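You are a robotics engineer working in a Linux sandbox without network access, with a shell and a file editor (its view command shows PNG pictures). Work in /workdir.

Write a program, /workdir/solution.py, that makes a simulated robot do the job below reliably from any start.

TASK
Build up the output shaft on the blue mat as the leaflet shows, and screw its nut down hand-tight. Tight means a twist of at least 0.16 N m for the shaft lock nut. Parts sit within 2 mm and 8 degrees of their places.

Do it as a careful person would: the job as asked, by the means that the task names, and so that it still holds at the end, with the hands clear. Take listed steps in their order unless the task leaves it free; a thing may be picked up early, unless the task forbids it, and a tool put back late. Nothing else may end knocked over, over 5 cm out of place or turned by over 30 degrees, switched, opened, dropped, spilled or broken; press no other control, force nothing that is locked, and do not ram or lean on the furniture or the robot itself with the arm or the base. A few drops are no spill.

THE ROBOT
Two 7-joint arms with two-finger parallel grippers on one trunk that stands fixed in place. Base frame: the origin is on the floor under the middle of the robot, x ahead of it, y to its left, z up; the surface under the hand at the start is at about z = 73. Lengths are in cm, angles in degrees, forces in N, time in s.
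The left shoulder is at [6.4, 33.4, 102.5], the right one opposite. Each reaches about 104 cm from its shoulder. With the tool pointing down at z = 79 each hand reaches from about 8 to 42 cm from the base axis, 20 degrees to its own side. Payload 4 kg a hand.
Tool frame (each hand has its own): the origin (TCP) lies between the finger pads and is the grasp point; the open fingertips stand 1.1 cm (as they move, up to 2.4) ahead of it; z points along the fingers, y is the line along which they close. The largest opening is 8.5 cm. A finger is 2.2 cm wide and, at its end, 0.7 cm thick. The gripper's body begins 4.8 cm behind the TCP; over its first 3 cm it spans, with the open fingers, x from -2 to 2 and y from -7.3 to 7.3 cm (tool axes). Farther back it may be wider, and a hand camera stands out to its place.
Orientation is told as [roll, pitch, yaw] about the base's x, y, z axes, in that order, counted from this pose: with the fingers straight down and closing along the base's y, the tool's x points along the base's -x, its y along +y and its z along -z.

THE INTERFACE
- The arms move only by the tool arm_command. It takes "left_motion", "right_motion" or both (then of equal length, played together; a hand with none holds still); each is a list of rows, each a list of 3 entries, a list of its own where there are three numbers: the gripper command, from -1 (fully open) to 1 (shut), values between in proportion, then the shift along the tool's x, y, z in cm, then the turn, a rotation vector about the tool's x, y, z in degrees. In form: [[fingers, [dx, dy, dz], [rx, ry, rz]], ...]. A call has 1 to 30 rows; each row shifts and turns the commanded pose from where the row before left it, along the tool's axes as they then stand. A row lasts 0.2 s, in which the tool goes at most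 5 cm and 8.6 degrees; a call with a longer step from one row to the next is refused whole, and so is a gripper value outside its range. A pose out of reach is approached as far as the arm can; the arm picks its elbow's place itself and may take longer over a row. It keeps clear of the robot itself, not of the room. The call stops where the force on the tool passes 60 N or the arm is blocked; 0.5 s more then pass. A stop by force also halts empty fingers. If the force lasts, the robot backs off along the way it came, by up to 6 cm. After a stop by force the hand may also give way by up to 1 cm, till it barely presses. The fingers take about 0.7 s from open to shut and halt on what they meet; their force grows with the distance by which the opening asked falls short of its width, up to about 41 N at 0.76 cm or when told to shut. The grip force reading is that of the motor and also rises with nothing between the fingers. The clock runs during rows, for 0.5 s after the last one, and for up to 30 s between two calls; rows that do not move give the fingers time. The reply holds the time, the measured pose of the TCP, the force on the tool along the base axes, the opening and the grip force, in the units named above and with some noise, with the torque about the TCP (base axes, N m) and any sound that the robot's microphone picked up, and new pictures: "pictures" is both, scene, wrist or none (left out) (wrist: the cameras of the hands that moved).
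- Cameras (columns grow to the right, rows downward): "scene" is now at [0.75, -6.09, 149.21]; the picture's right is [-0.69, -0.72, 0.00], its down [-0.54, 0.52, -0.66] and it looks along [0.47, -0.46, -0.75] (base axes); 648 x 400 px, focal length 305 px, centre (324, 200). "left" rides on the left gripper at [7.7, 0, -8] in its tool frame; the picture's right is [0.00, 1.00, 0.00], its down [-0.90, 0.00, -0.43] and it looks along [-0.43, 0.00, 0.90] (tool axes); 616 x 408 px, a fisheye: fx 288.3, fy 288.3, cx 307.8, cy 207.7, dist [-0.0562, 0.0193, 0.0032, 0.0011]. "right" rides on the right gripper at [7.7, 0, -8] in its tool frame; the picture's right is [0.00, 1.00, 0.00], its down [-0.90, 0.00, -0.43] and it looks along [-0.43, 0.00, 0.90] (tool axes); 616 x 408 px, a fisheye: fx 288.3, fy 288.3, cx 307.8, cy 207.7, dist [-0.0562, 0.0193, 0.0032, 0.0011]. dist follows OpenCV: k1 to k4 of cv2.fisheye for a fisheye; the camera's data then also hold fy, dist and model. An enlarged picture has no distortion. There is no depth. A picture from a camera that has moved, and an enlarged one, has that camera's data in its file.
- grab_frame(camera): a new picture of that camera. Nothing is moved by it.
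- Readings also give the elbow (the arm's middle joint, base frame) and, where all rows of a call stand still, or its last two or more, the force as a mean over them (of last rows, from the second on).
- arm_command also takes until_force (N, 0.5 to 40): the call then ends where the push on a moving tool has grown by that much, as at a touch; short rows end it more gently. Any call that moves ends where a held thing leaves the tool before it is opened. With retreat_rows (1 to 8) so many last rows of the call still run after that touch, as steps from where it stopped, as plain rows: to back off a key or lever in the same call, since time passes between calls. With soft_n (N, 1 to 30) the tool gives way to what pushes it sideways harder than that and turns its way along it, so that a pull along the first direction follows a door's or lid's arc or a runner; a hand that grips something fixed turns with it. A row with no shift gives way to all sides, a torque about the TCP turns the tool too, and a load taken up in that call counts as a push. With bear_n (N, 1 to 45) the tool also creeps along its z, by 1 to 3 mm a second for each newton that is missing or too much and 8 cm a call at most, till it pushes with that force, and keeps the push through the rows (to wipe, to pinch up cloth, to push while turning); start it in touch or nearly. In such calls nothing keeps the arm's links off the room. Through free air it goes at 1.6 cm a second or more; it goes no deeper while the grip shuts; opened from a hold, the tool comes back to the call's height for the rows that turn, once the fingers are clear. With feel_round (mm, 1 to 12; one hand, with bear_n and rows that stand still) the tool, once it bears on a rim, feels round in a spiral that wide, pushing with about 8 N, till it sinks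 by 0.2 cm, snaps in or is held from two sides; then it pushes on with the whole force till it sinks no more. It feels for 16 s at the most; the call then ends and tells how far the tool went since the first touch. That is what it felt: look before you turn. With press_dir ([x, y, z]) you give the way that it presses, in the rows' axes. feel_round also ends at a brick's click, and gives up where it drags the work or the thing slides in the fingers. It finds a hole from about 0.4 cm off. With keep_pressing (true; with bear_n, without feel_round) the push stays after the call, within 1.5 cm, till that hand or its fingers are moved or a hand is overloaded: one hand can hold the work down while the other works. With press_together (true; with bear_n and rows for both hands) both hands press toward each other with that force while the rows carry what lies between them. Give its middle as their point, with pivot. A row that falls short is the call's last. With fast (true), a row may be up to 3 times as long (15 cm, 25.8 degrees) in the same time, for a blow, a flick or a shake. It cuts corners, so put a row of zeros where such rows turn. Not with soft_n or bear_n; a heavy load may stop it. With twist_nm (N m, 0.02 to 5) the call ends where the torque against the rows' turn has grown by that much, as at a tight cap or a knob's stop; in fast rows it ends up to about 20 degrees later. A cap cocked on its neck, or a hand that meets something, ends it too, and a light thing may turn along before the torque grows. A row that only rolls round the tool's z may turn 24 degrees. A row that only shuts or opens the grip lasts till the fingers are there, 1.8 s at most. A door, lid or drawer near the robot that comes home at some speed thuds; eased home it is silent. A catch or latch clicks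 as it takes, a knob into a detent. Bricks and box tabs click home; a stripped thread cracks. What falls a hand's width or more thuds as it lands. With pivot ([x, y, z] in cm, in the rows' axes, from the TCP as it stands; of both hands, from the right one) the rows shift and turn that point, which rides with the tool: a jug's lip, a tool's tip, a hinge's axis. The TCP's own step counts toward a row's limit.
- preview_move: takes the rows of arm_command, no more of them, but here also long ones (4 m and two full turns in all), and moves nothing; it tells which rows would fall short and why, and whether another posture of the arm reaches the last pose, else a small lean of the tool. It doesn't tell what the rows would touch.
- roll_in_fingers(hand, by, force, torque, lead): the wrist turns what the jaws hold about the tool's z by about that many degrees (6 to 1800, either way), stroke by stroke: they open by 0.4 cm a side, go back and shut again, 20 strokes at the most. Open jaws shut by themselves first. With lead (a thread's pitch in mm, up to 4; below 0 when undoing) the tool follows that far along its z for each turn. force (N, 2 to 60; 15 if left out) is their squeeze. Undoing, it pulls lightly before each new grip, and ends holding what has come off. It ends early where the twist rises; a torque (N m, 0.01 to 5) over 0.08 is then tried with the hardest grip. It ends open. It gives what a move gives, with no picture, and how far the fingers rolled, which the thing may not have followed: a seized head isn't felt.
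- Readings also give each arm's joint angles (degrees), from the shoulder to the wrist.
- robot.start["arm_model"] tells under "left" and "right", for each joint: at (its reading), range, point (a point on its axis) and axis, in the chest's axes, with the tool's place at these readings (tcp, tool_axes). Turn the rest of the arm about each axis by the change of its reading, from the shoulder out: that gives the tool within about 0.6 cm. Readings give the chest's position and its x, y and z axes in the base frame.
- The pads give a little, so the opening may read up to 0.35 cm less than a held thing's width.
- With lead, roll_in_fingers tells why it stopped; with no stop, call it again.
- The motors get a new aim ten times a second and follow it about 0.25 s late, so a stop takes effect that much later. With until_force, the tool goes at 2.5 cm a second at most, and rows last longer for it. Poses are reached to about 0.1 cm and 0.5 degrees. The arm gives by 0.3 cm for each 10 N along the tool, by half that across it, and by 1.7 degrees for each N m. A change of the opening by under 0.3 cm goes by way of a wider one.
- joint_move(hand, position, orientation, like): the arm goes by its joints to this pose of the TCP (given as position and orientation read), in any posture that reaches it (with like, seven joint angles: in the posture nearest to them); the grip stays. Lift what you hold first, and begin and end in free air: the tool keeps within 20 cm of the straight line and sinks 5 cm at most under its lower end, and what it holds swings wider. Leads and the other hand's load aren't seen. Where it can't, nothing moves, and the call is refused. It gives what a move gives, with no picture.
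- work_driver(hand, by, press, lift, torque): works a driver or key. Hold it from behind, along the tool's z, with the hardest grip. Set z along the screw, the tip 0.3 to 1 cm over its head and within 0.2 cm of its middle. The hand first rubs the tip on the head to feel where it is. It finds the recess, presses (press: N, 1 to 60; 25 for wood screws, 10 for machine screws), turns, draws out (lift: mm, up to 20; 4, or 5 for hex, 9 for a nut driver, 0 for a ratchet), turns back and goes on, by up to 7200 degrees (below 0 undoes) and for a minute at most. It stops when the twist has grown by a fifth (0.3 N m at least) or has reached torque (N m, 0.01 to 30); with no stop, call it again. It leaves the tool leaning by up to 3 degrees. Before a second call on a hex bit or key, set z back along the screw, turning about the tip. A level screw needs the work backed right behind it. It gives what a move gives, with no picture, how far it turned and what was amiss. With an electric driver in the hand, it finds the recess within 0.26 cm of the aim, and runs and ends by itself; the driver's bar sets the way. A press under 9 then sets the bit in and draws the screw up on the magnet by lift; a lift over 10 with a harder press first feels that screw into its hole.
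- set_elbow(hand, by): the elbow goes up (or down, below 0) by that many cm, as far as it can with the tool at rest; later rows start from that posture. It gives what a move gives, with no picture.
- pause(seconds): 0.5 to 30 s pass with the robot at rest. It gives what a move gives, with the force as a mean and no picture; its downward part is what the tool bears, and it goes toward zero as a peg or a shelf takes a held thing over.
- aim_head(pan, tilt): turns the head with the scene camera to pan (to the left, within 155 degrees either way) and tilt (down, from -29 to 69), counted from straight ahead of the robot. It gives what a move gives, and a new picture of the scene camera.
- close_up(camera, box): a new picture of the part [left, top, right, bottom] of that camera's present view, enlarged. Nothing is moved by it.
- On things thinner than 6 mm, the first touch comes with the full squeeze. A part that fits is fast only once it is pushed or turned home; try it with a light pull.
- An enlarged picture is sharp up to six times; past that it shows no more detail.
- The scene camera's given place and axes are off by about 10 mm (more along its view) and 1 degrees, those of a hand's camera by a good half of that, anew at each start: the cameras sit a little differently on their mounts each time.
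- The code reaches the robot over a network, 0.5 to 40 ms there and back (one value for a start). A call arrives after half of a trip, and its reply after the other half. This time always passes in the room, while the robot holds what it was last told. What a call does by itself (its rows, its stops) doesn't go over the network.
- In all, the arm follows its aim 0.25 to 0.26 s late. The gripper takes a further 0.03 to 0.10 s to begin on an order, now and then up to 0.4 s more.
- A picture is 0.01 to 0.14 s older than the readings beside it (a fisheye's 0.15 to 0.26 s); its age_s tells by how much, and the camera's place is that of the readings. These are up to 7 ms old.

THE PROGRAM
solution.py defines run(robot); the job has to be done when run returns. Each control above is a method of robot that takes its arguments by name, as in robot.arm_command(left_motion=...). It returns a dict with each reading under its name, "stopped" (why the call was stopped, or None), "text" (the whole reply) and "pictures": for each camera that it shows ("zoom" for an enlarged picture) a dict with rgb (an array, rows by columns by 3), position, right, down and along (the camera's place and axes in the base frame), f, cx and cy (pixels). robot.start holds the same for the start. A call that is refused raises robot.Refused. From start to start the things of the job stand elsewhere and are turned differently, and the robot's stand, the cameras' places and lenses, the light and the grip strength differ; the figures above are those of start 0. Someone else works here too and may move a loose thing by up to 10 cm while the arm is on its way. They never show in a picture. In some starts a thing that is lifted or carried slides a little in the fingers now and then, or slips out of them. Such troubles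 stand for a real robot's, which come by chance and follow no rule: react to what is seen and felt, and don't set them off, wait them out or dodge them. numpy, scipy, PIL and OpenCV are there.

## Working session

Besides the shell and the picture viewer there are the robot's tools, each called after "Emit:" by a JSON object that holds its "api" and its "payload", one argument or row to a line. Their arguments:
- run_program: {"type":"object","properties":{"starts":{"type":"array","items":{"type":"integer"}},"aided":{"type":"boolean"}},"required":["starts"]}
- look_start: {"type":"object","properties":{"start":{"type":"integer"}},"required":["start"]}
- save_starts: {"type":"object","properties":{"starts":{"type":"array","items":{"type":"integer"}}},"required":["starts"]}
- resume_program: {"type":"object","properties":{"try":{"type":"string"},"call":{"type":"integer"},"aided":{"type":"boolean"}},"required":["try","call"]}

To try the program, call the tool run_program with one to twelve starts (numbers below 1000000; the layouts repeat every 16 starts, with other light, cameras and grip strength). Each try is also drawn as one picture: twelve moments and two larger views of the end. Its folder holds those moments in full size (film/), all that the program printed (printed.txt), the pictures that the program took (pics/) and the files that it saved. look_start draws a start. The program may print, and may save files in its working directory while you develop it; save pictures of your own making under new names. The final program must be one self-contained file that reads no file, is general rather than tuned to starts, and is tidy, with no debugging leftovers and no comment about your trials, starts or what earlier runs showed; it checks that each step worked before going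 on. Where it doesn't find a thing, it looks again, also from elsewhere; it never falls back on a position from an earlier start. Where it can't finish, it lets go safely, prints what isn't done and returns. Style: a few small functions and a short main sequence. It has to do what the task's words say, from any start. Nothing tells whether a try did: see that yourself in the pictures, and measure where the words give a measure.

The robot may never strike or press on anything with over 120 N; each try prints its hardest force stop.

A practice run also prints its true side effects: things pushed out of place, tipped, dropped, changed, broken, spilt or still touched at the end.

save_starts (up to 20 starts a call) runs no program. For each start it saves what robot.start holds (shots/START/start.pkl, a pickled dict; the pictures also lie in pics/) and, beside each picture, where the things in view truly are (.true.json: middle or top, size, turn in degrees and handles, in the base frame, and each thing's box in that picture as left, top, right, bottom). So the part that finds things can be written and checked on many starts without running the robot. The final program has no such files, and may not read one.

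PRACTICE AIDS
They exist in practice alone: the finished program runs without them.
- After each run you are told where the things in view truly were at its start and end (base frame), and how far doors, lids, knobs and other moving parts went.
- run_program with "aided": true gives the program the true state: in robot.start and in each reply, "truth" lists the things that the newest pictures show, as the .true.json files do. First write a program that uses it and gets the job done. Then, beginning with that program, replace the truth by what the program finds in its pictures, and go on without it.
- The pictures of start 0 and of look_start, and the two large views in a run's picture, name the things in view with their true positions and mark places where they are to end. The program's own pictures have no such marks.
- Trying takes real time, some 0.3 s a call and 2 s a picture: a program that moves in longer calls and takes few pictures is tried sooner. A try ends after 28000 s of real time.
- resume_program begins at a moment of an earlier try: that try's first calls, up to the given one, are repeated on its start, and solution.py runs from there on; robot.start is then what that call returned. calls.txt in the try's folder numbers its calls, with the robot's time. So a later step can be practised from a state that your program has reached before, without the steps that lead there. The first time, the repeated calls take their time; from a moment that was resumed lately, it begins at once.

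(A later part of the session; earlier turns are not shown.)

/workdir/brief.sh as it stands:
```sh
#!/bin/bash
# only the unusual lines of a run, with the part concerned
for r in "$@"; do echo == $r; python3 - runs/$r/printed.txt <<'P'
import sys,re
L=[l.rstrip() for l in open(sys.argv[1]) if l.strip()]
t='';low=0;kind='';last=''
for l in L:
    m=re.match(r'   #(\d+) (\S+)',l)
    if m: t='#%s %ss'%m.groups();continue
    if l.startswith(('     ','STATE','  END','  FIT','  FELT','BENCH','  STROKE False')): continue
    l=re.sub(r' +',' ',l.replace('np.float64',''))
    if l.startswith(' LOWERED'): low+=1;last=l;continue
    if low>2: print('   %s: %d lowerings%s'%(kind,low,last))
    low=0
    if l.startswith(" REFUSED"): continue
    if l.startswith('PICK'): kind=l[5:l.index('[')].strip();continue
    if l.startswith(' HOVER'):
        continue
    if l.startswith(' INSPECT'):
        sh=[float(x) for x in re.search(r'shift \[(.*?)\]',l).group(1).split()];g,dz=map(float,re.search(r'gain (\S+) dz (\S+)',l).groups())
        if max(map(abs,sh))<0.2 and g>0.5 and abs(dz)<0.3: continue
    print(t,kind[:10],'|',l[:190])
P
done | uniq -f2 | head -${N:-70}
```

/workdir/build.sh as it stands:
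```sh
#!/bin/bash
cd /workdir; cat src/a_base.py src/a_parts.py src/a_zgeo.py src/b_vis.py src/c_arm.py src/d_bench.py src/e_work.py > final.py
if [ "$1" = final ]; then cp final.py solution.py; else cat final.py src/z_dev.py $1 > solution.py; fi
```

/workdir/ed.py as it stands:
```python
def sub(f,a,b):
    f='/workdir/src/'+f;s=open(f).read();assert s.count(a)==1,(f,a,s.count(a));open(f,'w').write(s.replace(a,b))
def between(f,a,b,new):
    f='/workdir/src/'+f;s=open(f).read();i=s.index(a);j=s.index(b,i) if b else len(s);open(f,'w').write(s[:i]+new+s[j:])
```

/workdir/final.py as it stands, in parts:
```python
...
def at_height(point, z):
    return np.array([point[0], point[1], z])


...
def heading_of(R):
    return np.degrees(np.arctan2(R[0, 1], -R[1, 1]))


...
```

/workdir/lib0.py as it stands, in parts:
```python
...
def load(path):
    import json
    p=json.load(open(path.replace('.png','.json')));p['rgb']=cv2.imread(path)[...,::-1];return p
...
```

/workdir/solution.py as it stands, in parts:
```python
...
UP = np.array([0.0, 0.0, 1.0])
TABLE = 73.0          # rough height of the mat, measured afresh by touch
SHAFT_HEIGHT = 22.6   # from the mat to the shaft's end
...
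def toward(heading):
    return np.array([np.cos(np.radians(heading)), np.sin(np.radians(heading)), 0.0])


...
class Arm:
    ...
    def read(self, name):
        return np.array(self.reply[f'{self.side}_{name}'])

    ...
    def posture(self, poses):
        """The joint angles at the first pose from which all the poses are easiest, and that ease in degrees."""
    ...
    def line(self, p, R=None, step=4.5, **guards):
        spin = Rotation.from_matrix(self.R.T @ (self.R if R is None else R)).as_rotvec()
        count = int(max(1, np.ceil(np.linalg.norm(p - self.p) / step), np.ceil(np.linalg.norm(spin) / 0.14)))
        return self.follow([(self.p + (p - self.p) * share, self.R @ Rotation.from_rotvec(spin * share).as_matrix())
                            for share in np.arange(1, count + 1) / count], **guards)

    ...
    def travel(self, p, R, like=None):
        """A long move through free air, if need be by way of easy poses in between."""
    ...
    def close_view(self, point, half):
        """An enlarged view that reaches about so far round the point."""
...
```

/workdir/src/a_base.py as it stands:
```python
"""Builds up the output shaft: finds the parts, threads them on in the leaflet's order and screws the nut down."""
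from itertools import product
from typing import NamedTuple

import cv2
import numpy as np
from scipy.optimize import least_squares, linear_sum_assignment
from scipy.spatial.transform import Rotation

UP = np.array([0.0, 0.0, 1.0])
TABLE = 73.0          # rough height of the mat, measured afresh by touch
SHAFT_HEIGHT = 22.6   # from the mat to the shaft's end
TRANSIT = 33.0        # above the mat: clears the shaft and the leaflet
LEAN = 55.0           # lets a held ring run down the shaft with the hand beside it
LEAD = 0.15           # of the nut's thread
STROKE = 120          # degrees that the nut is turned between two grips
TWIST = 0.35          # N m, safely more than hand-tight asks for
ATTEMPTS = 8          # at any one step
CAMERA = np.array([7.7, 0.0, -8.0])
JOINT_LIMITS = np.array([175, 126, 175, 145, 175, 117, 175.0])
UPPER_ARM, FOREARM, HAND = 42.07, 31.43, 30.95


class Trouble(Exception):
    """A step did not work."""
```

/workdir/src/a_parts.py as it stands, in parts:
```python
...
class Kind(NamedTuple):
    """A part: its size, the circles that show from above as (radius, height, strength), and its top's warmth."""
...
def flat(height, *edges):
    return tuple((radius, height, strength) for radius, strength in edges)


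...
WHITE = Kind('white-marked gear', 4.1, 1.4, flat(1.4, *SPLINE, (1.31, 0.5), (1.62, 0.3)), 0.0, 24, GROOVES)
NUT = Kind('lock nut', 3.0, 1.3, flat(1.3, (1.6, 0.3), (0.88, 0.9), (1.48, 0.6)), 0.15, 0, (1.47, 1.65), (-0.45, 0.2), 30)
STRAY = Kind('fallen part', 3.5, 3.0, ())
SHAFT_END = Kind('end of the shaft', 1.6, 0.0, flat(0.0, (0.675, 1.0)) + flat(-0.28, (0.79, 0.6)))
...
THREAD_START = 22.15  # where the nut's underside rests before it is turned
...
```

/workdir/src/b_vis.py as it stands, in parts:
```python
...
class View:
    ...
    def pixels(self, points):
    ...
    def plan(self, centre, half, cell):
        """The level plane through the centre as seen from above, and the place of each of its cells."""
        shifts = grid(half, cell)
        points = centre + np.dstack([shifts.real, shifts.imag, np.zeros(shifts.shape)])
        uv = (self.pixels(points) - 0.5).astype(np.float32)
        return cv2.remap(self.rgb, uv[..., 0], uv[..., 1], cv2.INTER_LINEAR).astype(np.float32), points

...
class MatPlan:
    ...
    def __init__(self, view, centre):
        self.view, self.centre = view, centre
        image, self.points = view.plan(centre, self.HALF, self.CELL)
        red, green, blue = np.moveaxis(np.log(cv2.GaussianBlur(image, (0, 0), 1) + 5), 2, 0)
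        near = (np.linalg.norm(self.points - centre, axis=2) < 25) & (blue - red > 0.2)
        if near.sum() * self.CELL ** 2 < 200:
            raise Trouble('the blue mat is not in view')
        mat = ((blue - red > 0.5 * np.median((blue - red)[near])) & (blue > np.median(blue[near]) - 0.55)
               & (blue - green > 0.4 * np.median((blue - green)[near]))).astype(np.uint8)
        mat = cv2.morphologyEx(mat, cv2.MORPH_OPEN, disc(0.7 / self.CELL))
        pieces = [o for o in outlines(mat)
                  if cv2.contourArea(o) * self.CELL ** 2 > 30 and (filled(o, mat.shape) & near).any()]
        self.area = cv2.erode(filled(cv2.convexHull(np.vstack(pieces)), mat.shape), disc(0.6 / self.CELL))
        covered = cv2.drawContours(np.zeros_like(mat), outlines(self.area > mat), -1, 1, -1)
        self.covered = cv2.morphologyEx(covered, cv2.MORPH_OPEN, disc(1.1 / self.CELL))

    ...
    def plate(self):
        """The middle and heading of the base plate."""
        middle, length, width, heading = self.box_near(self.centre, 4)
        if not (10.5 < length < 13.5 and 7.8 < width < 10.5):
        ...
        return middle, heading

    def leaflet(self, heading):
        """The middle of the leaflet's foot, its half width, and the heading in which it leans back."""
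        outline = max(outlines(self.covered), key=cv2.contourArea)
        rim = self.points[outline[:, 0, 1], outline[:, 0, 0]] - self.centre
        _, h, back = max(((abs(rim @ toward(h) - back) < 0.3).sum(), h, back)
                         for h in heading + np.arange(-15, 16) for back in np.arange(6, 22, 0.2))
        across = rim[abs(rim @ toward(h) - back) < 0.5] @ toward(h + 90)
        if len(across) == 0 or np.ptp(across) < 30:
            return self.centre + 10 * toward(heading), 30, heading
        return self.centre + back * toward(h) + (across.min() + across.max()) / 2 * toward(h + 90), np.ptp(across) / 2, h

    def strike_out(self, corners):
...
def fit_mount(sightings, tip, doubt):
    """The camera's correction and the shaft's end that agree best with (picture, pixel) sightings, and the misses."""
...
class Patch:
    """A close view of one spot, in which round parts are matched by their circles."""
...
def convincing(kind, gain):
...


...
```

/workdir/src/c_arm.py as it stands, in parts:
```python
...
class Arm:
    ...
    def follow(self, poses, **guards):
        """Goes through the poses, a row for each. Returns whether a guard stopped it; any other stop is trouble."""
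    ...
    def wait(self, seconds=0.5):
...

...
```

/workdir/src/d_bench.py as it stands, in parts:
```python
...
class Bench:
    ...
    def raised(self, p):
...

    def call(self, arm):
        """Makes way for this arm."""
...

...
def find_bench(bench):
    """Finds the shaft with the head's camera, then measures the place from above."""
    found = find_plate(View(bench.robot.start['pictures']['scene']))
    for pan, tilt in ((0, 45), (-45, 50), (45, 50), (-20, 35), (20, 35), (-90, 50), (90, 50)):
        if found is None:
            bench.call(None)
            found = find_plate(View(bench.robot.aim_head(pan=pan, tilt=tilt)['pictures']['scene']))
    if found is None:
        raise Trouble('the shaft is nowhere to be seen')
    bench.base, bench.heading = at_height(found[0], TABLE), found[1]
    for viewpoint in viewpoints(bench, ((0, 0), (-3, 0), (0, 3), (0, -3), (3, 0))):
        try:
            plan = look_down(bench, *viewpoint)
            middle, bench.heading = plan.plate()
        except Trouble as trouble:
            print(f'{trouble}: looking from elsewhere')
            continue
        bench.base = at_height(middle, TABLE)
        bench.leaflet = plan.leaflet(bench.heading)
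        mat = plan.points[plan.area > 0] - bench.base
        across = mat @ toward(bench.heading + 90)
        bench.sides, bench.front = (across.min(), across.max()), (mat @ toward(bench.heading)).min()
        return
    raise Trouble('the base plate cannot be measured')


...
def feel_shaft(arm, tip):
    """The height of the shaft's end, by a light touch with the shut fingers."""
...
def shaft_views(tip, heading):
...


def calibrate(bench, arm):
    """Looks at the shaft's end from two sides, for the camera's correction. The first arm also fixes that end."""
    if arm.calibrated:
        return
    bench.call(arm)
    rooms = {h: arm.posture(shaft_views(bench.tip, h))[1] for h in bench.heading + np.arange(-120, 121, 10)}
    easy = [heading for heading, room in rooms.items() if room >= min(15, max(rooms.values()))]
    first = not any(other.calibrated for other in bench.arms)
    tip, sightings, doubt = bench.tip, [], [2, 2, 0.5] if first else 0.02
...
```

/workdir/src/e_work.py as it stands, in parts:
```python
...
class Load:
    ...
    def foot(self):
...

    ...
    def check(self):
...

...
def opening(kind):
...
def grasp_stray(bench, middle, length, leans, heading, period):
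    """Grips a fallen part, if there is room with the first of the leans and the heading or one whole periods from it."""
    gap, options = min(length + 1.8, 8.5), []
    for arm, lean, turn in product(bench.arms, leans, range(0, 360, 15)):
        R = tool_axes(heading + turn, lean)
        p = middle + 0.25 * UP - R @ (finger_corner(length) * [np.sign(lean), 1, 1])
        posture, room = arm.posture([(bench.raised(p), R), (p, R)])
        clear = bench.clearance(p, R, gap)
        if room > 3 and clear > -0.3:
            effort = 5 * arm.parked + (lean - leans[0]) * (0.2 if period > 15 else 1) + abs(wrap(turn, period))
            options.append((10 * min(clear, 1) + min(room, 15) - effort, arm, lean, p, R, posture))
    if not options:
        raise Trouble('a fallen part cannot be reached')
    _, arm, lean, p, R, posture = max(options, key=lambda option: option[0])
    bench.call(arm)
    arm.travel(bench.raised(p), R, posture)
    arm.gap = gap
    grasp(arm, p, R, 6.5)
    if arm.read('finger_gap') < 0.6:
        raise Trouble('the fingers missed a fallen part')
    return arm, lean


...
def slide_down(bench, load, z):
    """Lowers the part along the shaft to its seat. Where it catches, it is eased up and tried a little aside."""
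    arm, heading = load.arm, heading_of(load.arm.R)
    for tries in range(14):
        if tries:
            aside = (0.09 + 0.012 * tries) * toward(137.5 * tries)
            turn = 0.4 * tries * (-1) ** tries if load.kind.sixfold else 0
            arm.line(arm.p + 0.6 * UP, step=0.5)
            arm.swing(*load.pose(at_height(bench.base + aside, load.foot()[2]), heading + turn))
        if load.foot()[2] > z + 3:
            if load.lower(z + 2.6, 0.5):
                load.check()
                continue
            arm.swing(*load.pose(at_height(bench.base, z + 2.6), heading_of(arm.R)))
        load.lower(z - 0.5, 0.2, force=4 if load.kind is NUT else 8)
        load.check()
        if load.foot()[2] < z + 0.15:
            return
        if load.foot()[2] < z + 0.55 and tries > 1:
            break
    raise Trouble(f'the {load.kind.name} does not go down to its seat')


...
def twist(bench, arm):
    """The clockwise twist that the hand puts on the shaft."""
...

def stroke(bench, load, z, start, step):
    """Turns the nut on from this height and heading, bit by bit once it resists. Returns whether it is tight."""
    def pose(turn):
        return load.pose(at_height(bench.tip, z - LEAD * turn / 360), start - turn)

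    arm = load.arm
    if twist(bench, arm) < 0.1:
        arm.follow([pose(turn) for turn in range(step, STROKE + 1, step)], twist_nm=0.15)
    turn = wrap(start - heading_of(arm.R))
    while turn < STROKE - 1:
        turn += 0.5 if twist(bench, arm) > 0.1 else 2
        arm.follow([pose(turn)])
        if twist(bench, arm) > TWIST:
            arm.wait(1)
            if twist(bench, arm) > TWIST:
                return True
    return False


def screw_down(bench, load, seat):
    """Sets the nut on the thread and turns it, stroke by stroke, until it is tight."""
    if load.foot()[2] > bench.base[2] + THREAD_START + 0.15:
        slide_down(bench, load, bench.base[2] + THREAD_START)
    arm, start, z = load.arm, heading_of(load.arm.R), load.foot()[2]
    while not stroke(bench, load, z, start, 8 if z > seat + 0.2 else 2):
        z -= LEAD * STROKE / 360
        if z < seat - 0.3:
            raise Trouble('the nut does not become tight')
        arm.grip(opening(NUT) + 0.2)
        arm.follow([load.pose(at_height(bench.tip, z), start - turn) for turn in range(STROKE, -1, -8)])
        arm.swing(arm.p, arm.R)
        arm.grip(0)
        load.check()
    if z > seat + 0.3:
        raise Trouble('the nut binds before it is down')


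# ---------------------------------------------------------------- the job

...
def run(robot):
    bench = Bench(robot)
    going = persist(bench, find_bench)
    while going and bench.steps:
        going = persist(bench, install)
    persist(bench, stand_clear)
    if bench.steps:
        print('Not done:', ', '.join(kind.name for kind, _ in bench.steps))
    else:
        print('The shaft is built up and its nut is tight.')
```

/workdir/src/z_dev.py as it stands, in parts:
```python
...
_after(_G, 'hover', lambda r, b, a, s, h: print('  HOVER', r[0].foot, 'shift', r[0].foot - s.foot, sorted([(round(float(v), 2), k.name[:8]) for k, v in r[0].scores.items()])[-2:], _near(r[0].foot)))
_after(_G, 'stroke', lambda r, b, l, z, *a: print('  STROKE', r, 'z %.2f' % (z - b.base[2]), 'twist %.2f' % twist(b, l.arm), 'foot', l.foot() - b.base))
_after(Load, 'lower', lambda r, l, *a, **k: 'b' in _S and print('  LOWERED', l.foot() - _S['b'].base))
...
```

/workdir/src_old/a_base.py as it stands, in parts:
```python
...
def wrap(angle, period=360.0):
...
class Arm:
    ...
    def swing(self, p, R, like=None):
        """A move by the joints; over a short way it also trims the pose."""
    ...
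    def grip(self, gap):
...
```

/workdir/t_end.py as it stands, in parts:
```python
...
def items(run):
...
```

```bash
cd /workdir && python3 - <<'E'
from ed import *
between('e_work.py','def stroke(','# ---------------------------------------------------------------- the job','''def stroke(bench, load, z, start, step):
    """Turns the nut on from this height and heading, bit by bit once it resists. Returns the twist that it ends with."""
    def pose(turn):
        return load.pose(at_height(bench.tip, z - LEAD * turn / 360), start - turn)

    arm = load.arm
    if step > BIT and twist(bench, arm) < 0.1:
        arm.follow([pose(turn) for turn in range(step, STROKE + 1, step)], twist_nm=0.15)
    turn, felt = wrap(start - heading_of(arm.R)), twist(bench, arm)
    while turn < STROKE - 1 and felt < TWIST or felt >= TWIST and not lasts:
        pass
    return felt


''') if False else None
between('e_work.py','def stroke(','# ---------------------------------------------------------------- the job','''def stroke(bench, load, z, start, step):
    """Turns the nut on from this height and heading, bit by bit once it resists. Returns the twist at the end."""
    def pose(turn):
        return load.pose(at_height(bench.tip, z - LEAD * turn / 360), start - turn)

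    arm = load.arm
    if step > BIT and twist(bench, arm) < 0.1:
        arm.follow([pose(turn) for turn in range(step, STROKE + 1, step)], twist_nm=0.15)
    turn, felt = wrap(start - heading_of(arm.R)), 0
    while turn < STROKE - 1 and felt < TWIST:
        turn += BIT if twist(bench, arm) > 0.1 else min(step, 2)
        arm.follow([pose(turn)])
        if twist(bench, arm) > TWIST:
            arm.wait(1)
        felt = twist(bench, arm)
    return felt


def screw_down(bench, load, seat):
    """Sets the nut on the thread and turns it, stroke by stroke, until it is tight."""
    if load.foot()[2] > bench.base[2] + THREAD_START + 0.15:
        slide_down(bench, load, bench.base[2] + THREAD_START)
    arm, start, z, felt = load.arm, heading_of(load.arm.R), load.foot()[2], 0
    while (felt := stroke(bench, load, z, start, BIT if felt > 0.15 else 8 if z > seat + 0.2 else 2)) < TWIST:
        z -= LEAD * STROKE / 360
        if z < seat - 0.3:
            raise Trouble('the nut does not become tight')
        arm.grip(opening(NUT) + 0.2)
        arm.follow([load.pose(at_height(bench.tip, z), start - turn) for turn in range(STROKE, -1, -8)])
        arm.swing(arm.p, arm.R)
        arm.grip(0)
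        load.check()
    if z > seat + 0.3:
        raise Trouble('the nut binds before it is down')


''')
sub('a_base.py',"TWIST = 0.35 ","BIT = 0.5             # degrees that it is turned at a time once it resists\nTWIST = 0.35 ")
sub('z_dev.py',"print('  STROKE', r, 'z","print('  STROKE', r >= TWIST, 'z")
E
cat res.py src/x_stop.py; head -3 runs/034_start10/printed.txt | cut -c1-200; grep -n '^   #30[3-9] ' runs/033_start10/printed.txt | cut -c1-150;  python3 res.py 033_start10 7 src/x_stop.py
```

```text
"""python3 res.py run n_done [extra.py]: build solution.py to resume that run at the step after n_done parts"""
import sys,subprocess
run,done=sys.argv[1],int(sys.argv[2])
l=[l for l in open(f'runs/{run}/printed.txt') if l.startswith('STATE') and f"'done': {done}," in l][0]
_,n,d=l.split(' ',2)
open('src/zz_res.py','w').write('_RESUME = '+d+'\n'+(open(sys.argv[3]).read() if len(sys.argv)>3 else ''))
subprocess.run(['./build.sh','src/zz_res.py']);print('call',n)
_persist = persist
def persist(b, step):
    return len(b.steps) > 18 - _RESUME['done'] - _MORE and _persist(b, step)
_MORE = 1
STATE 0 {'done': 7, 'base': [69.522299606936, -2.0676944092245364, 73.00155451884586], 'heading': 5.551115123125783e-15, 'leaflet': [[80.92953620554935, -1.4676618640137895, 73.5], 20.55341478787782, 
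   #1 487.7 jointr  p [63.67, -2.05, 109.6] F [0.0, 0.4, -0.3] T [0.0, 0.03, -0.01] gap 7.37 q [31, 44, 2, 32, 5, 93, -30]  
   #2 488.8 arm_cr  p [63.67, -2.06, 109.6] F [-0.3, -0.2, 0.6] T [0.02, 0.03, -0.03] gap 8.49 q [31, 44, 2, 32, 5, 93, -30]  
297:   #303 472.8 arm_cr {'until_force': 8} p [68.87, -2.72, 86.68] F [-0.8, -0.3, -1.7] T [-0.05, 0.0, 0.03] gap 5.78 q [29, 49, 25, 101, -118, 48, 1
299:   #304 473.6 jointr  p [68.88, -2.69, 86.63] F [0.0, 0.4, -1.8] T [0.01, -0.01, -0.01] gap 5.78 q [29, 49, 25, 101, -118, 48, 133]  
300:   #305 477.3 arm_cr {'until_force': 8} p [68.88, -2.7, 83.92] F [-0.5, 1.3, 4.2] T [-0.04, -0.07, -0.01] gap 5.78 q [29, 53, 25, 101, -122, 50, 1
302:   #306 478.9 arm_cr  p [68.88, -2.7, 83.92] F [-0.4, 0.0, -0.3] T [0.05, -0.01, 0.0] gap 7.36 q [29, 53, 25, 101, -122, 50, 137]  
303:   #307 480.6 arm_cr  p [68.8, -3.02, 105.95] F [0.5, -0.2, -0.1] T [-0.01, -0.01, -0.03] gap 7.36 q [32, 31, 31, 92, -84, 45, 96]  
305:   #308 487.7 jointr  p [63.68, -2.03, 109.6] F [0.3, 0.3, 0.8] T [0.01, 0.01, 0.03] gap 7.36 q [31, 44, 2, 32, 5, 93, -30]  
306:   #309 488.8 arm_cr  p [63.68, -2.04, 109.6] F [0.1, -0.1, 0.3] T [-0.01, 0.0, 0.01] gap 8.53 q [31, 44, 2, 32, 5, 93, -30]  
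call 307
```

```bash
cd /workdir && python3 - <<'E'
from ed import *
sub('e_work.py',"    turn, felt = wrap(start - heading_of(arm.R)), 0\n    while turn < STROKE - 1 and felt < TWIST:\n        turn += BIT if twist(bench, arm) > 0.1 else min(step, 2)\n        arm.follow([pose(turn)])\n        if twist(bench, arm) > TWIST:\n            arm.wait(1)\n        felt = twist(bench, arm)\n    return felt\n",
"    turn = wrap(start - heading_of(arm.R))\n    while True:\n        if twist(bench, arm) >= TWIST:\n            arm.wait(1)\n        felt = twist(bench, arm)\n        if felt >= TWIST or turn > STROKE - 1:\n            return felt\n        turn += BIT if felt > 0.1 else min(step, 2)\n        arm.follow([pose(turn)])\n")
E
python3 res.py 033_start10 7 src/x_stop.py; python3 -m py_compile solution.py
```

```text
call 307
```

Emit:
{"api": "resume_program", "payload": {
  "try": "033_start10",
  "call": 307
}}

```text
start 10: the program ran to its end; ended at 759 s after 170 calls; force stops 0; side effects: none; picture: runs/038_start10/film.png
truly, at the start (base frame, cm): shaft bearing cone middle [64.4, 20.8, 73.8], turned -108.0 degrees; bronze thrust ring middle [69.5, -30.5, 73.4], turned -95.0 degrees; needle cage middle [54.0, 31.4, 74.1], turned 70.0 degrees; red-marked gear middle [57.8, 0.9, 74.1], turned 164.0 degrees; brass synchro ring middle [57.9, -21.1, 73.4], turned 28.0 degrees; dark synchro hub middle [56.7, 19.5, 73.8], turned -162.0 degrees; grooved shift sleeve middle [67.7, -13.7, 73.8], turned 160.0 degrees; needle cage middle [76.4, -25.8, 74.1], turned -91.0 degrees; brass synchro ring middle [76.0, 27.8, 73.4], turned -159.0 degrees; blue-marked gear middle [58.2, -8.3, 74.1], turned 28.0 degrees; wide black distance ring middle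 [71.7, 17.1, 73.4], turned 122.0 degrees; green-marked gear middle [67.3, -22.6, 73.7], turned 18.0 degrees; bright distance collar middle [78.9, -35.2, 73.5], turned -150.0 degrees; yellow-marked gear middle [66.0, 9.0, 73.7], turned 22.0 degrees; white-marked gear middle [68.3, 28.5, 73.7], turned 67.0 degrees; shaft bearing cone middle [76.1, -15.5, 73.8], turned 143.0 degrees
truly, at the end (base frame, cm): shaft bearing cone middle [69.5, -2.0, 77.8], turned -139.0 degrees; bronze thrust ring middle [69.5, -30.5, 73.4], turned -95.0 degrees; red-marked gear middle [69.5, -2.0, 80.6], turned 164.0 degrees; brass synchro ring middle [69.5, -2.0, 81.3], turned 63.0 degrees; dark synchro hub middle [69.5, -2.0, 82.5], turned 151.0 degrees; grooved shift sleeve middle [69.5, -2.0, 82.5], turned 160.0 degrees; needle cage middle [69.5, -2.0, 84.4], turned -17.0 degrees; brass synchro ring middle [76.0, 27.8, 73.4], turned -159.0 degrees; blue-marked gear middle [58.2, -8.3, 74.1], turned 28.0 degrees; wide black distance ring middle [71.7, 17.1, 73.4], turned 122.0 degrees; green-marked gear middle [67.3, -22.6, 73.7], turned 18.0 degrees; bright distance collar middle [78.9, -35.2, 73.5], turned -150.0 degrees; yellow-marked gear middle [66.0, 9.0, 73.7], turned 22.0 degrees; white-marked gear middle [68.3, 28.5, 73.7], turned 67.0 degrees; shaft bearing cone middle [76.1, -15.5, 73.8], turned 143.0 degrees; shaft lock nut middle [75.2, 8.9, 73.6], turned 20.0 degrees
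8.26, -1.69, 88.19] F [0.2, -0.2, 0.2] T [0.01, 0.03, 0.0] gap 2.69 q [51, 50, 10, 88, 77, 39, -124]  
  LOWERED [-0.02 -0.02 12.81]
   #164 751.9 jointr  p [68.26, -1.68, 88.29] F [-0.5, -0.4, 0.3] T [0.03, 0.0, -0.01] gap 2.69 q [51, 50, 10, 88, 77, 39, -124]  
   #165 755.6 arm_cr {'until_force': 8} p [68.28, -1.68, 85.72] F [-1.8, -1.2, 6.6] T [-0.1, 0.02, -0.02] gap 2.69 q [52, 53, 12, 88, 80, 38, -129]  
  LOWERED [ 0.01 -0.01 10.34]
   #166 757.2 arm_cr  p [68.26, -1.67, 85.71] F [0.7, 0.1, -0.8] T [-0.01, 0.0, 0.01] gap 4.22 q [52, 53, 12, 88, 80, 38, -129]  
   #167 758.8 arm_cr  p [68.2, -1.73, 105.94] F [0.0, -0.1, -0.5] T [-0.01, -0.01, 0.01] gap 4.22 q [47, 36, 3, 78, 61, 51, -94]  
Not done: brass synchro ring, blue-marked gear, black distance ring, green-marked gear, bright distance collar, yellow-marked gear, white-marked gear, bearing cone, bronze thrust ring, lock nut
```

```bash
cd /workdir && N=90 ./brief.sh 038_start10 | cut -c1-200
```

```text
== 038_start10
#35 536.1s  | SURVEY 10 of 11
#50 552.9s  | STRAY (array([ 73.77, -20.07, 73. ]), 3.132089138031006, 3.074629783630371, (16.699403762817383)) []
#64 581.0s  | FREE [58.67 16.15 73.86] 14.999999999999998 [ 48.9 36.15 -16.41 94.83 107.89 50.82 -124.81]
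#105 654.3s  | SURVEY 10 of 11
#119 670.8s  | STRAY (array([60.39, 16.85, 73. ]), 2.9469151496887207, 2.696953058242798, (15.255129814147955)) []
#126 684.4s  | FREE [60.65 16.84 74.09] 45.00000000000001 [ 47.14 37.13 0. 91.06 72.81 79.4 -126.96]
#134 716.2s  | SURVEY 11 of 11
#167 758.8s needle cag | Not done: brass synchro ring, blue-marked gear, black distance ring, green-marked gear, bright distance collar, yellow-marked gear, white-marked gear, bearing cone, bronze thr
```

```bash
cd /workdir && awk '/^STRAY/{f=1;n=0} f{print; n++} n>19{f=0}' runs/038_start10/printed.txt | cut -c1-150; ls runs/038_start10/pics | tr '\n' ' '
```

```text
STRAY (array([ 73.77, -20.07,  73.  ]), 3.132089138031006, 3.074629783630371, np.float64(16.699403762817383)) []
   #53 562.1 jointr  p [74.17, -19.85, 105.96] F [-0.1, 0.0, 0.3] T [-0.01, 0.0, 0.04] gap 8.49 q [12, 47, 15, 34, -18, 86, -153]  
   #54 563.8 arm_cr  p [74.06, -19.87, 82.36] F [1.1, -0.3, 0.0] T [0.03, 0.04, 0.0] gap 4.92 q [13, 54, 10, 64, -19, 49, -145]  
   #55 567.0 arm_cr {'until_force': 6} p [74.08, -19.93, 75.88] F [-0.1, -0.4, 0.1] T [0.01, 0.0, 0.01] gap 4.92 q [13, 59, 10, 66, -21, 43, -143]  
   #56 567.8 jointr  p [74.13, -19.82, 75.79] F [0.0, -0.1, 0.7] T [-0.02, 0.0, 0.0] gap 4.92 q [13, 60, 10, 66, -21, 43, -143]  
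   #57 569.1 arm_cr  p [74.13, -19.84, 75.8] F [0.3, 0.1, -0.7] T [0.03, -0.02, 0.0] gap 2.2 q [13, 60, 10, 66, -21, 43, -143]  
   #58 570.4 arm_cr  p [74.13, -19.84, 75.8] F [-0.2, -0.5, 0.0] T [-0.01, -0.01, -0.02] gap 4.96 q [13, 60, 10, 66, -21, 43, -143]  
   #59 572.5 arm_cr  p [74.17, -19.79, 105.99] F [0.5, 0.3, 0.1] T [0.01, -0.01, -0.01] gap 4.96 q [13, 47, 15, 34, -18, 86, -152]  
   #60 574.0 jointr  p [74.07, -19.74, 105.95] F [-0.3, 0.1, -0.2] T [0.02, 0.0, 0.02] gap 4.96 q [7, 50, 2, 28, -11, 90, -141]  
   #61 575.7 arm_cr  p [74.06, -19.76, 82.38] F [0.2, -0.3, 1.3] T [-0.02, 0.04, -0.03] gap 4.96 q [6, 56, 0, 60, -12, 53, -134]  
   #62 578.9 arm_cr {'until_force': 6} p [74.0, -19.74, 76.02] F [-0.4, 0.7, 0.7] T [0.01, 0.02, 0.0] gap 4.96 q [6, 61, -1, 62, -13, 46, -132]  
   #63 579.7 jointr  p [73.99, -19.75, 75.78] F [1.3, 0.3, 0.0] T [-0.03, 0.01, -0.02] gap 4.96 q [6, 61, -1, 62, -13, 46, -132]  
   #64 581.0 arm_cr  p [74.04, -19.74, 75.82] F [1.2, 0.0, 0.0] T [0.03, 0.01, 0.04] gap 2.25 q [6, 61, -1, 62, -13, 46, -132]  
FREE [58.67 16.15 73.86] 14.999999999999998 [  48.9    36.15  -16.41   94.83  107.89   50.82 -124.81]
   #65 585.9 arm_cr  p [73.99, -19.93, 106.05] F [0.2, 0.3, -1.4] T [0.01, 0.03, 0.02] gap 2.25 q [7, 50, 4, 29, -13, 90, -140]  
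  REFUSED joint_move it found no way there; nothing moved
  REFUSED joint_move it found no way there; nothing moved
  REFUSED joint_move it found no way there; nothing moved
   #66 588.5 arm_cr  p [51.38, -23.96, 110.2] F [0.2, 0.6, -0.6] T [0.0, 0.01, 0.02] gap 2.25 q [14, 20, 5, 71, -2, 89, -143]  
   #67 595.6 jointr  p [58.74, 16.18, 106.0] F [0.2, -0.2, -0.9] T [-0.02, 0.0, 0.01] gap 2.25 q [48, 37, -17, 94, 108, 51, -125]  
STRAY (array([60.39, 16.85, 73.  ]), 2.9469151496887207, 2.696953058242798, np.float64(15.255129814147955)) []
   #122 677.4 jointl  p [60.54, 16.46, 106.05] F [0.2, -0.4, 0.7] T [-0.02, -0.03, 0.01] gap 8.53 q [17, 32, 14, 63, -22, 81, -108]  
   #123 679.1 arm_cl  p [60.64, 16.61, 82.63] F [0.7, 0.0, 1.1] T [0.02, -0.01, 0.03] gap 4.72 q [15, 44, 10, 86, -28, 48, -94]  
   #124 682.3 arm_cl {'until_force': 6} p [60.51, 16.51, 75.94] F [0.8, 1.0, 0.4] T [0.0, 0.02, -0.01] gap 4.72 q [14, 50, 8, 88, -31, 40, -91]  
   #125 683.0 jointl  p [60.49, 16.51, 75.81] F [1.1, 0.4, -0.1] T [0.0, -0.03, 0.0] gap 4.72 q [14, 50, 8, 88, -31, 40, -90]  
   #126 684.4 arm_cl  p [60.5, 16.51, 75.82] F [0.5, 0.2, -0.7] T [-0.06, 0.01, -0.01] gap 2.56 q [14, 50, 8, 88, -31, 40, -90]  
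FREE [60.65 16.84 74.09] 45.00000000000001 [  47.14   37.13    0.     91.06   72.81   79.4  -126.96]
   #127 690.1 arm_cl  p [60.39, 16.38, 105.98] F [0.0, -0.2, -0.5] T [0.0, 0.0, 0.0] gap 2.56 q [18, 31, 15, 64, -22, 81, -107]  
   #128 695.7 jointl  p [60.66, 16.84, 105.98] F [0.1, -0.6, 0.2] T [-0.03, 0.01, 0.0] gap 2.56 q [48, 37, 2, 91, 72, 78, -126]  
   #129 698.2 arm_cl  p [60.67, 16.85, 78.94] F [-0.1, 1.0, -0.2] T [0.03, 0.0, -0.03] gap 2.56 q [49, 67, 3, 92, 79, 70, -157]  
   #130 702.5 arm_cl {'until_force': 4} p [60.67, 16.76, 75.11] F [0.0, 0.6, 2.5] T [-0.16, 0.15, -0.08] gap 2.56 q [49, 72, 4, 89, 79, 69, -160] stop
  LOWERED [-7.55 20.13  1.02]
   #131 703.6 arm_cl  p [60.66, 16.76, 75.11] F [0.4, 0.4, 0.0] T [-0.02, -0.04, -0.01] gap 4.09 q [49, 72, 4, 89, 79, 69, -160]  
   #132 705.5 arm_cl  p [60.44, 16.8, 106.19] F [-0.1, -0.1, -0.1] T [-0.02, 0.02, 0.0] gap 4.09 q [48, 37, 2, 91, 72, 78, -126]  
   #133 712.8 jointl  p [40.02, 54.94, 115.0] F [0.3, -0.8, 0.8] T [0.0, -0.01, -0.01] gap 4.09 q [-31, 12, 3, 73, 0, 94, 3]  
   #134 716.2 jointr  p [63.64, -2.06, 109.57] F [0.5, 0.2, 0.1] T [0.02, -0.02, 0.02] gap 8.5 q [31, 44, 0, 33, 6, 93, -30]  
SURVEY 11 of 11 
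     brass synchro ring [76.06 27.65 73.  ] 1.90 
     green-marked gear [ 67.26 -22.72  73.  ] 3.66 
     bearing cone [ 76.07 -15.65  73.  ] 2.47 
352_right.json 352_right.png 353_zoom.json 353_zoom.png 354_zoom.json 354_zoom.png 355_zoom.json 355_zoom.png 356_zoom.json 356_zoom.png 357_zoom.json 357_zoom.png 358_zoom.json 358_zoom.png 359_zoom.json 359_zoom.png 360_zoom.json 360_zoom.png 364_right.json 364_right.png 365_zoom.json 365_zoom.png 366_zoom.json 366_zoom.png 367_zoom.json 367_zoom.png 368_zoom.json 368_zoom.png 369_zoom.json 369_zoom.png 370_zoom.json 370_zoom.png 371_zoom.json 371_zoom.png 372_zoom.json 372_zoom.png 377_left.json 377_left.png 378_zoom.json 378_zoom.png 379_zoom.json 379_zoom.png 380_zoom.json 380_zoom.png 381_zoom.json 381_zoom.png 382_zoom.json 382_zoom.png 387_right.json 387_right.png 388_zoom.json 388_zoom.png 389_zoom.json 389_zoom.png 390_zoom.json 390_zoom.png 391_zoom.json 391_zoom.png 392_zoom.json 392_zoom.png 393_zoom.json 393_zoom.png 394_zoom.json 394_zoom.png 395_zoom.json 395_zoom.png 396_zoom.json 396_zoom.png 399_right.json 399_right.png 403_right.json 403_right.png 430_right.json 430_right.png 431_zoom.json 431_zoom.png 432_zoom.json 432_zoom.png 433_zoom.json 433_zoom.png 435_zoom.json 435_zoom.png 436_zoom.json 436_zoom.png 437_zoom.json 437_zoom.png 438_zoom.json 438_zoom.png 439_zoom.json 439_zoom.png 440_zoom.json 440_zoom.png 443_right.json 443_right.png 444_zoom.json 444_zoom.png 445_zoom.json 445_zoom.png 446_zoom.json 446_zoom.png 447_zoom.json 447_zoom.png 448_zoom.json 448_zoom.png 449_zoom.json 449_zoom.png 450_zoom.json 450_zoom.png 454_left.json 454_left.png 455_zoom.json 455_zoom.png 456_zoom.json 456_zoom.png 457_zoom.json 457_zoom.png 458_zoom.json 458_zoom.png 459_zoom.json 459_zoom.png 464_right.json 464_right.png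 465_zoom.json 465_zoom.png 466_zoom.json 466_zoom.png 467_zoom.json 467_zoom.png 468_zoom.json 468_zoom.png 469_zoom.json 469_zoom.png 470_zoom.json 470_zoom.png 471_zoom.json 471_zoom.png 472_zoom.json 472_zoom.png 473_zoom.json 473_zoom.png 474_zoom.json 474_zoom.png 478_left.json 478_left.png 494_right.json 494_right.png 495_zoom.json 495_zoom.png 496_zoom.json 496_zoom.png 497_zoom.json 497_zoom.png 498_zoom.json 498_zoom.png 499_zoom.json 499_zoom.png 500_zoom.json 500_zoom.png 501_zoom.json 501_zoom.png 502_zoom.json 502_zoom.png 503_zoom.json 503_zoom.png 508_zoom.json 508_zoom.png 515_zoom.json 515_zoom.png 520_zoom.json 520_zoom.png 
```

```bash
cd /workdir && grep -h '^BENCH' runs/0{21,22,23,29,33,35,36,37}*/printed.txt | sed 's/np.float64//g' | python3 -c "
import sys,re
for l in sys.stdin:
    n=[float(x) for x in re.findall(r'-?\d+\.?\d*(?:e-?\d+)?',l)]
    print(' '.join('%.0f'%x for x in n),end=' | ')
"; echo; ./build.sh final; awk 'length>120{print FILENAME": "FNR": "length}' solution.py; wc -l solution.py; python3 - <<'E'
import ast,collections,re
s=open('/workdir/solution.py').read();t=ast.parse(s)
names=collections.Counter(re.findall(r'[A-Za-z_]\w*',s))
for n in ast.walk(t):
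    if isinstance(n,(ast.FunctionDef,ast.ClassDef)) and names[n.name]<2: print('unused',n.name)
    if isinstance(n,ast.Name) and isinstance(n.ctx,ast.Store) and names[n.id]<2: print('unused var',n.id)
    if isinstance(n,ast.FunctionDef) and n.end_lineno-n.lineno>24: print('long',n.name,n.end_lineno-n.lineno)
E
```

```text
48 -52 73 -45 57 -63 74 21 -45 -35 36 | 48 -51 73 -45 61 -57 74 22 -44 -36 36 | 69 -1 73 0 83 -5 74 21 -3 -35 35 | 69 -1 73 0 82 7 74 21 1 -35 35 | 70 -2 73 -0 81 -1 74 21 -1 -34 34 | 48 -50 73 -45 63 -55 74 21 -42 -35 35 | 47 -50 73 -45 56 -63 74 21 -45 -35 35 | 48 -51 73 -45 57 -62 74 21 -45 -35 36 | 69 -1 73 -0 83 -5 74 21 -3 -35 35 | 69 -1 73 -0 82 7 74 21 1 -35 35 | 70 -2 73 0 84 2 74 22 3 -36 36 | 69 -1 73 -0 83 -8 74 22 1 -36 36 | 48 -51 73 -45 61 -57 74 22 -44 -36 36 | 70 -2 73 0 84 2 74 22 3 -36 36 | 48 -51 73 -45 57 -62 74 21 -45 -35 36 | 69 -1 73 1 83 -5 74 21 -4 -35 35 | 70 -2 73 0 81 -1 74 21 -1 -34 34 | 48 -50 73 -45 56 -63 74 22 -42 -35 36 | 47 -50 73 -45 59 -57 74 21 -46 -35 35 | 69 -2 73 -0 82 7 74 21 1 -35 35 | 70 -2 73 0 81 -1 74 21 -1 -34 34 | 48 -51 73 -45 63 -56 74 21 -47 -35 35 | 69 -2 73 0 82 5 74 21 -2 -36 36 | 48 -51 73 -45 56 -62 74 21 -44 -35 35 | 70 -2 73 -0 81 -1 74 21 -1 -34 34 | 69 -2 73 -1 83 5 74 22 -3 -36 36 | 48 -51 73 -45 56 -62 74 21 -44 -35 35 | 48 -49 73 -45 60 -55 74 21 -45 -34 35 | 48 -50 73 -45 54 -62 74 21 -47 -35 36 | 70 -2 73 0 84 -6 74 22 -4 -36 37 | 70 -3 73 -0 84 5 74 22 1 -37 35 | 70 -2 73 -0 84 2 74 21 1 -35 35 | 69 -2 73 0 83 -8 74 21 1 -35 35 | 69 -2 73 0 81 -1 74 21 -1 -35 35 | 47 -51 73 -45 62 -57 74 21 -41 -35 35 | 48 -50 73 -45 53 -67 74 22 -46 -36 36 | 
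solution.py: 62: 122
solution.py: 242: 121
solution.py: 944: 121
1177 solution.py
long calibrate 30
long hover 25
```

```bash
cd /workdir && python3 - <<'E'
from ed import *
sub('b_vis.py',"""            return self.centre + 10 * toward(heading), 30, heading
        return self.centre + back * toward(h) + (across.min() + across.max()) / 2 * toward(h + 90), np.ptp(across) / 2, h
""","""            raise Trouble('the foot of the leaflet is not in view')
        aside = (across.min() + across.max()) / 2
        return self.centre + back * toward(h) + aside * toward(h + 90), np.ptp(across) / 2, h
""")
sub('b_vis.py',"""        self.area = cv2.erode(""","""        if not pieces:
            raise Trouble('the blue mat is not in view')
        self.area = cv2.erode(""")
sub('d_bench.py',"""            middle, bench.heading = plan.plate()
        except""","""            middle, bench.heading = plan.plate()
            bench.leaflet = plan.leaflet(bench.heading)
        except""")
sub('d_bench.py',"""        bench.base = at_height(middle, TABLE)
        bench.leaflet = plan.leaflet(bench.heading)
""","""        bench.base = at_height(middle, TABLE)
""")
sub('d_bench.py',"raise Trouble('the base plate cannot be measured')","raise Trouble('the work place cannot be measured')")
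between('d_bench.py','def calibrate(',None,'''def sight_shaft(bench, arm, doubt):
    """Looks at the shaft's end from two sides. Returns the (picture, pixel) sightings and where they put it."""
    rooms = {h: arm.posture(shaft_views(bench.tip, h))[1] for h in bench.heading + np.arange(-120, 121, 10)}
    easy = [heading for heading, room in rooms.items() if room >= min(15, max(rooms.values()))]
    tip, sightings = bench.tip, []
    arm.grip(8.5)
    for heading in (easy[0], easy[-1]):
        poses = shaft_views(tip, heading)
        arm.line(bench.raised(arm.p))
        arm.travel(*poses[0], arm.posture(poses)[0])
        for pose in poses:
            arm.line(*pose)
            arm.wait()
            view = arm.close_view(tip, 3.5)
            place, _, gain = Patch(view, tip).place(SHAFT_END, tip, 3, doubt=0.024)
            if convincing(SHAFT_END, gain / 2):
                sightings.append((view.data, view.pixels(place)))
                arm.mount, tip, _ = fit_mount(sightings, bench.tip, doubt)
    if len(sightings) < 4:
        raise Trouble('the end of the shaft is hard to see')
    return sightings, tip


def calibrate(bench, arm):
    """Corrects the hand's camera by its views of the shaft's end. The first arm also fixes the place of that end."""
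    if arm.calibrated:
        return
    bench.call(arm)
    if any(other.calibrated for other in bench.arms):
        sightings, tip, doubt = sight_shaft(bench, arm, 0.02)[0], bench.tip, 0.02
    else:
        sightings, tip = sight_shaft(bench, arm, [2, 2, 0.5])
        tip[2], doubt = feel_shaft(arm, tip), [2, 2, 0.01]
    arm.line(bench.raised(arm.p))
    arm.mount, tip, misses = fit_mount(sightings, tip, doubt)
    if np.median(misses) > 0.08:
        raise Trouble('the views of the shaft disagree')
    bench.base, arm.calibrated = tip - SHAFT_HEIGHT * UP, True


''')
sub('a_parts.py',"NUT = Kind('lock nut', 3.0, 1.3, flat(1.3, (1.6, 0.3), (0.88, 0.9), (1.48, 0.6)), 0.15, 0, (1.47, 1.65), (-0.45, 0.2), 30)",
"NUT = Kind('lock nut', 3.0, 1.3, flat(1.3, (1.6, 0.3), (0.88, 0.9), (1.48, 0.6)), 0.15,\n           sixfold=(1.47, 1.65), grip=(-0.45, 0.2), lean=30)")
sub('e_work.py','"""Grips a fallen part, if there is room with the first of the leans and the heading or one whole periods from it."""','"""Grips a fallen part; best with the first of the leans, and a whole number of periods from the heading."""')
sub('e_work.py',"does not go down to its seat","seems to stop short of its seat")
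E
./build.sh final; awk 'length>120{print FILENAME": "FNR": "length}' solution.py; python3 -m py_compile solution.py && grep -n '#' solution.py | grep -v -- '-----' | cut -c1-150 | head -50; grep -n -i 'start\b\|trial\|debug\|open(\|truth' solution.py | cut -c1-140; md5sum solution.py; cp solution.py final_v1.py
```

```text
11:TABLE = 73.0          # rough height of the mat, measured afresh by touch
12:SHAFT_HEIGHT = 22.6   # from the mat to the shaft's end
13:TRANSIT = 33.0        # above the mat: clears the shaft and the leaflet
14:LEAN = 55.0           # lets a held ring run down the shaft with the hand beside it
15:LEAD = 0.15           # of the nut's thread
16:STROKE = 120          # degrees that the nut is turned between two grips
17:BIT = 0.5             # degrees that it is turned at a time once it resists
18:TWIST = 0.35          # N m, safely more than hand-tight asks for
19:ATTEMPTS = 8          # at any one step
39:    sixfold: tuple = ()        # two radii between which its edge steps six times round
40:    grip: tuple = (0.0, 0.12)  # how far ahead of its middle and over its underside the fingers' corner goes
67:# The leaflet's steps: each part, and how high above the mat its underside comes to rest.
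71:THREAD_START = 22.15  # where the nut's underside rests before it is turned
389:        self.mount = np.zeros(6)   # correction of the camera's place and axes
530:        self.steps = list(STEPS)   # those still to do
531:        self.base = None           # the shaft's axis at the level of the mat
532:        self.heading = None        # square to the base plate, away from the robot
534:        self.sides = None          # how far the mat reaches to the right and left of the shaft
535:        self.front = None          # and toward the robot
536:        self.spots = []            # the loose things on the mat
537:        self.surveyed = False      # whether those are still to be trusted
538:        self.load = None           # the part that a hand has taken
539:        self.at_shaft = False      # whether the next part may be on the shaft
540:        self.tried = []            # the headings in which that part has been approached
541:        self.misfits = []          # the places where it seemed to be from afar, but not from close by
754:        self.offset = R.T @ (foot - p)   # of the middle of its underside, in tool axes
755:        self.phase = 0.0                 # of its grooves or flats, from the tool's heading
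756:        self.bias = bias                 # how much too high it looks by its size
71:THREAD_START = 22.15  # where the nut's underside rests before it is turned
384:        self.shoulder = np.array(robot.start['chest position']) + [6.0, -33.0 * self.sign, 0.0]
385:        self.reply = robot.start
619:    found = find_plate(View(bench.robot.start['pictures']['scene']))
1093:def stroke(bench, load, z, start, step):
1096:        return load.pose(at_height(bench.tip, z - LEAD * turn / 360), start - turn)
1101:    turn = wrap(start - heading_of(arm.R))
1114:    if load.foot()[2] > bench.base[2] + THREAD_START + 0.15:
1115:        slide_down(bench, load, bench.base[2] + THREAD_START)
1116:    arm, start, z, felt = load.arm, heading_of(load.arm.R), load.foot()[2], 0
1117:    while (felt := stroke(bench, load, z, start, BIT if felt > 0.15 else 8 if z > seat + 0.2 else 2)) < TWIST:
1122:        arm.follow([load.pose(at_height(bench.tip, z), start - turn) for turn in range(STROKE, -1, -8)])
3e08f44af790719a654e58da88c1a58b  solution.py
```

```bash
cd /workdir && python3 - <<'E'
from ed import *
sub('e_work.py',"        raise Trouble('the nut binds before it is down')\n","        raise Trouble('the nut binds before it is down')\n    print(f'The nut is down and holds against {felt:.2f} N m.')\n")
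sub('e_work.py',"print('The shaft is built up and its nut is tight.')","print('The shaft is built up.')")
E
./build.sh final; python3 -m py_compile solution.py && cp solution.py final_v1.py && md5sum solution.py && tail -16 solution.py
```

```text
f5518cd01300b7c70d454b4681d1c8f4  solution.py

def stand_clear(bench):
    recover(bench)
    bench.call(None)


def run(robot):
    bench = Bench(robot)
    going = persist(bench, find_bench)
    while going and bench.steps:
        going = persist(bench, install)
    persist(bench, stand_clear)
    if bench.steps:
        print('Not done:', ', '.join(kind.name for kind, _ in bench.steps))
    else:
        print('The shaft is built up.')
```

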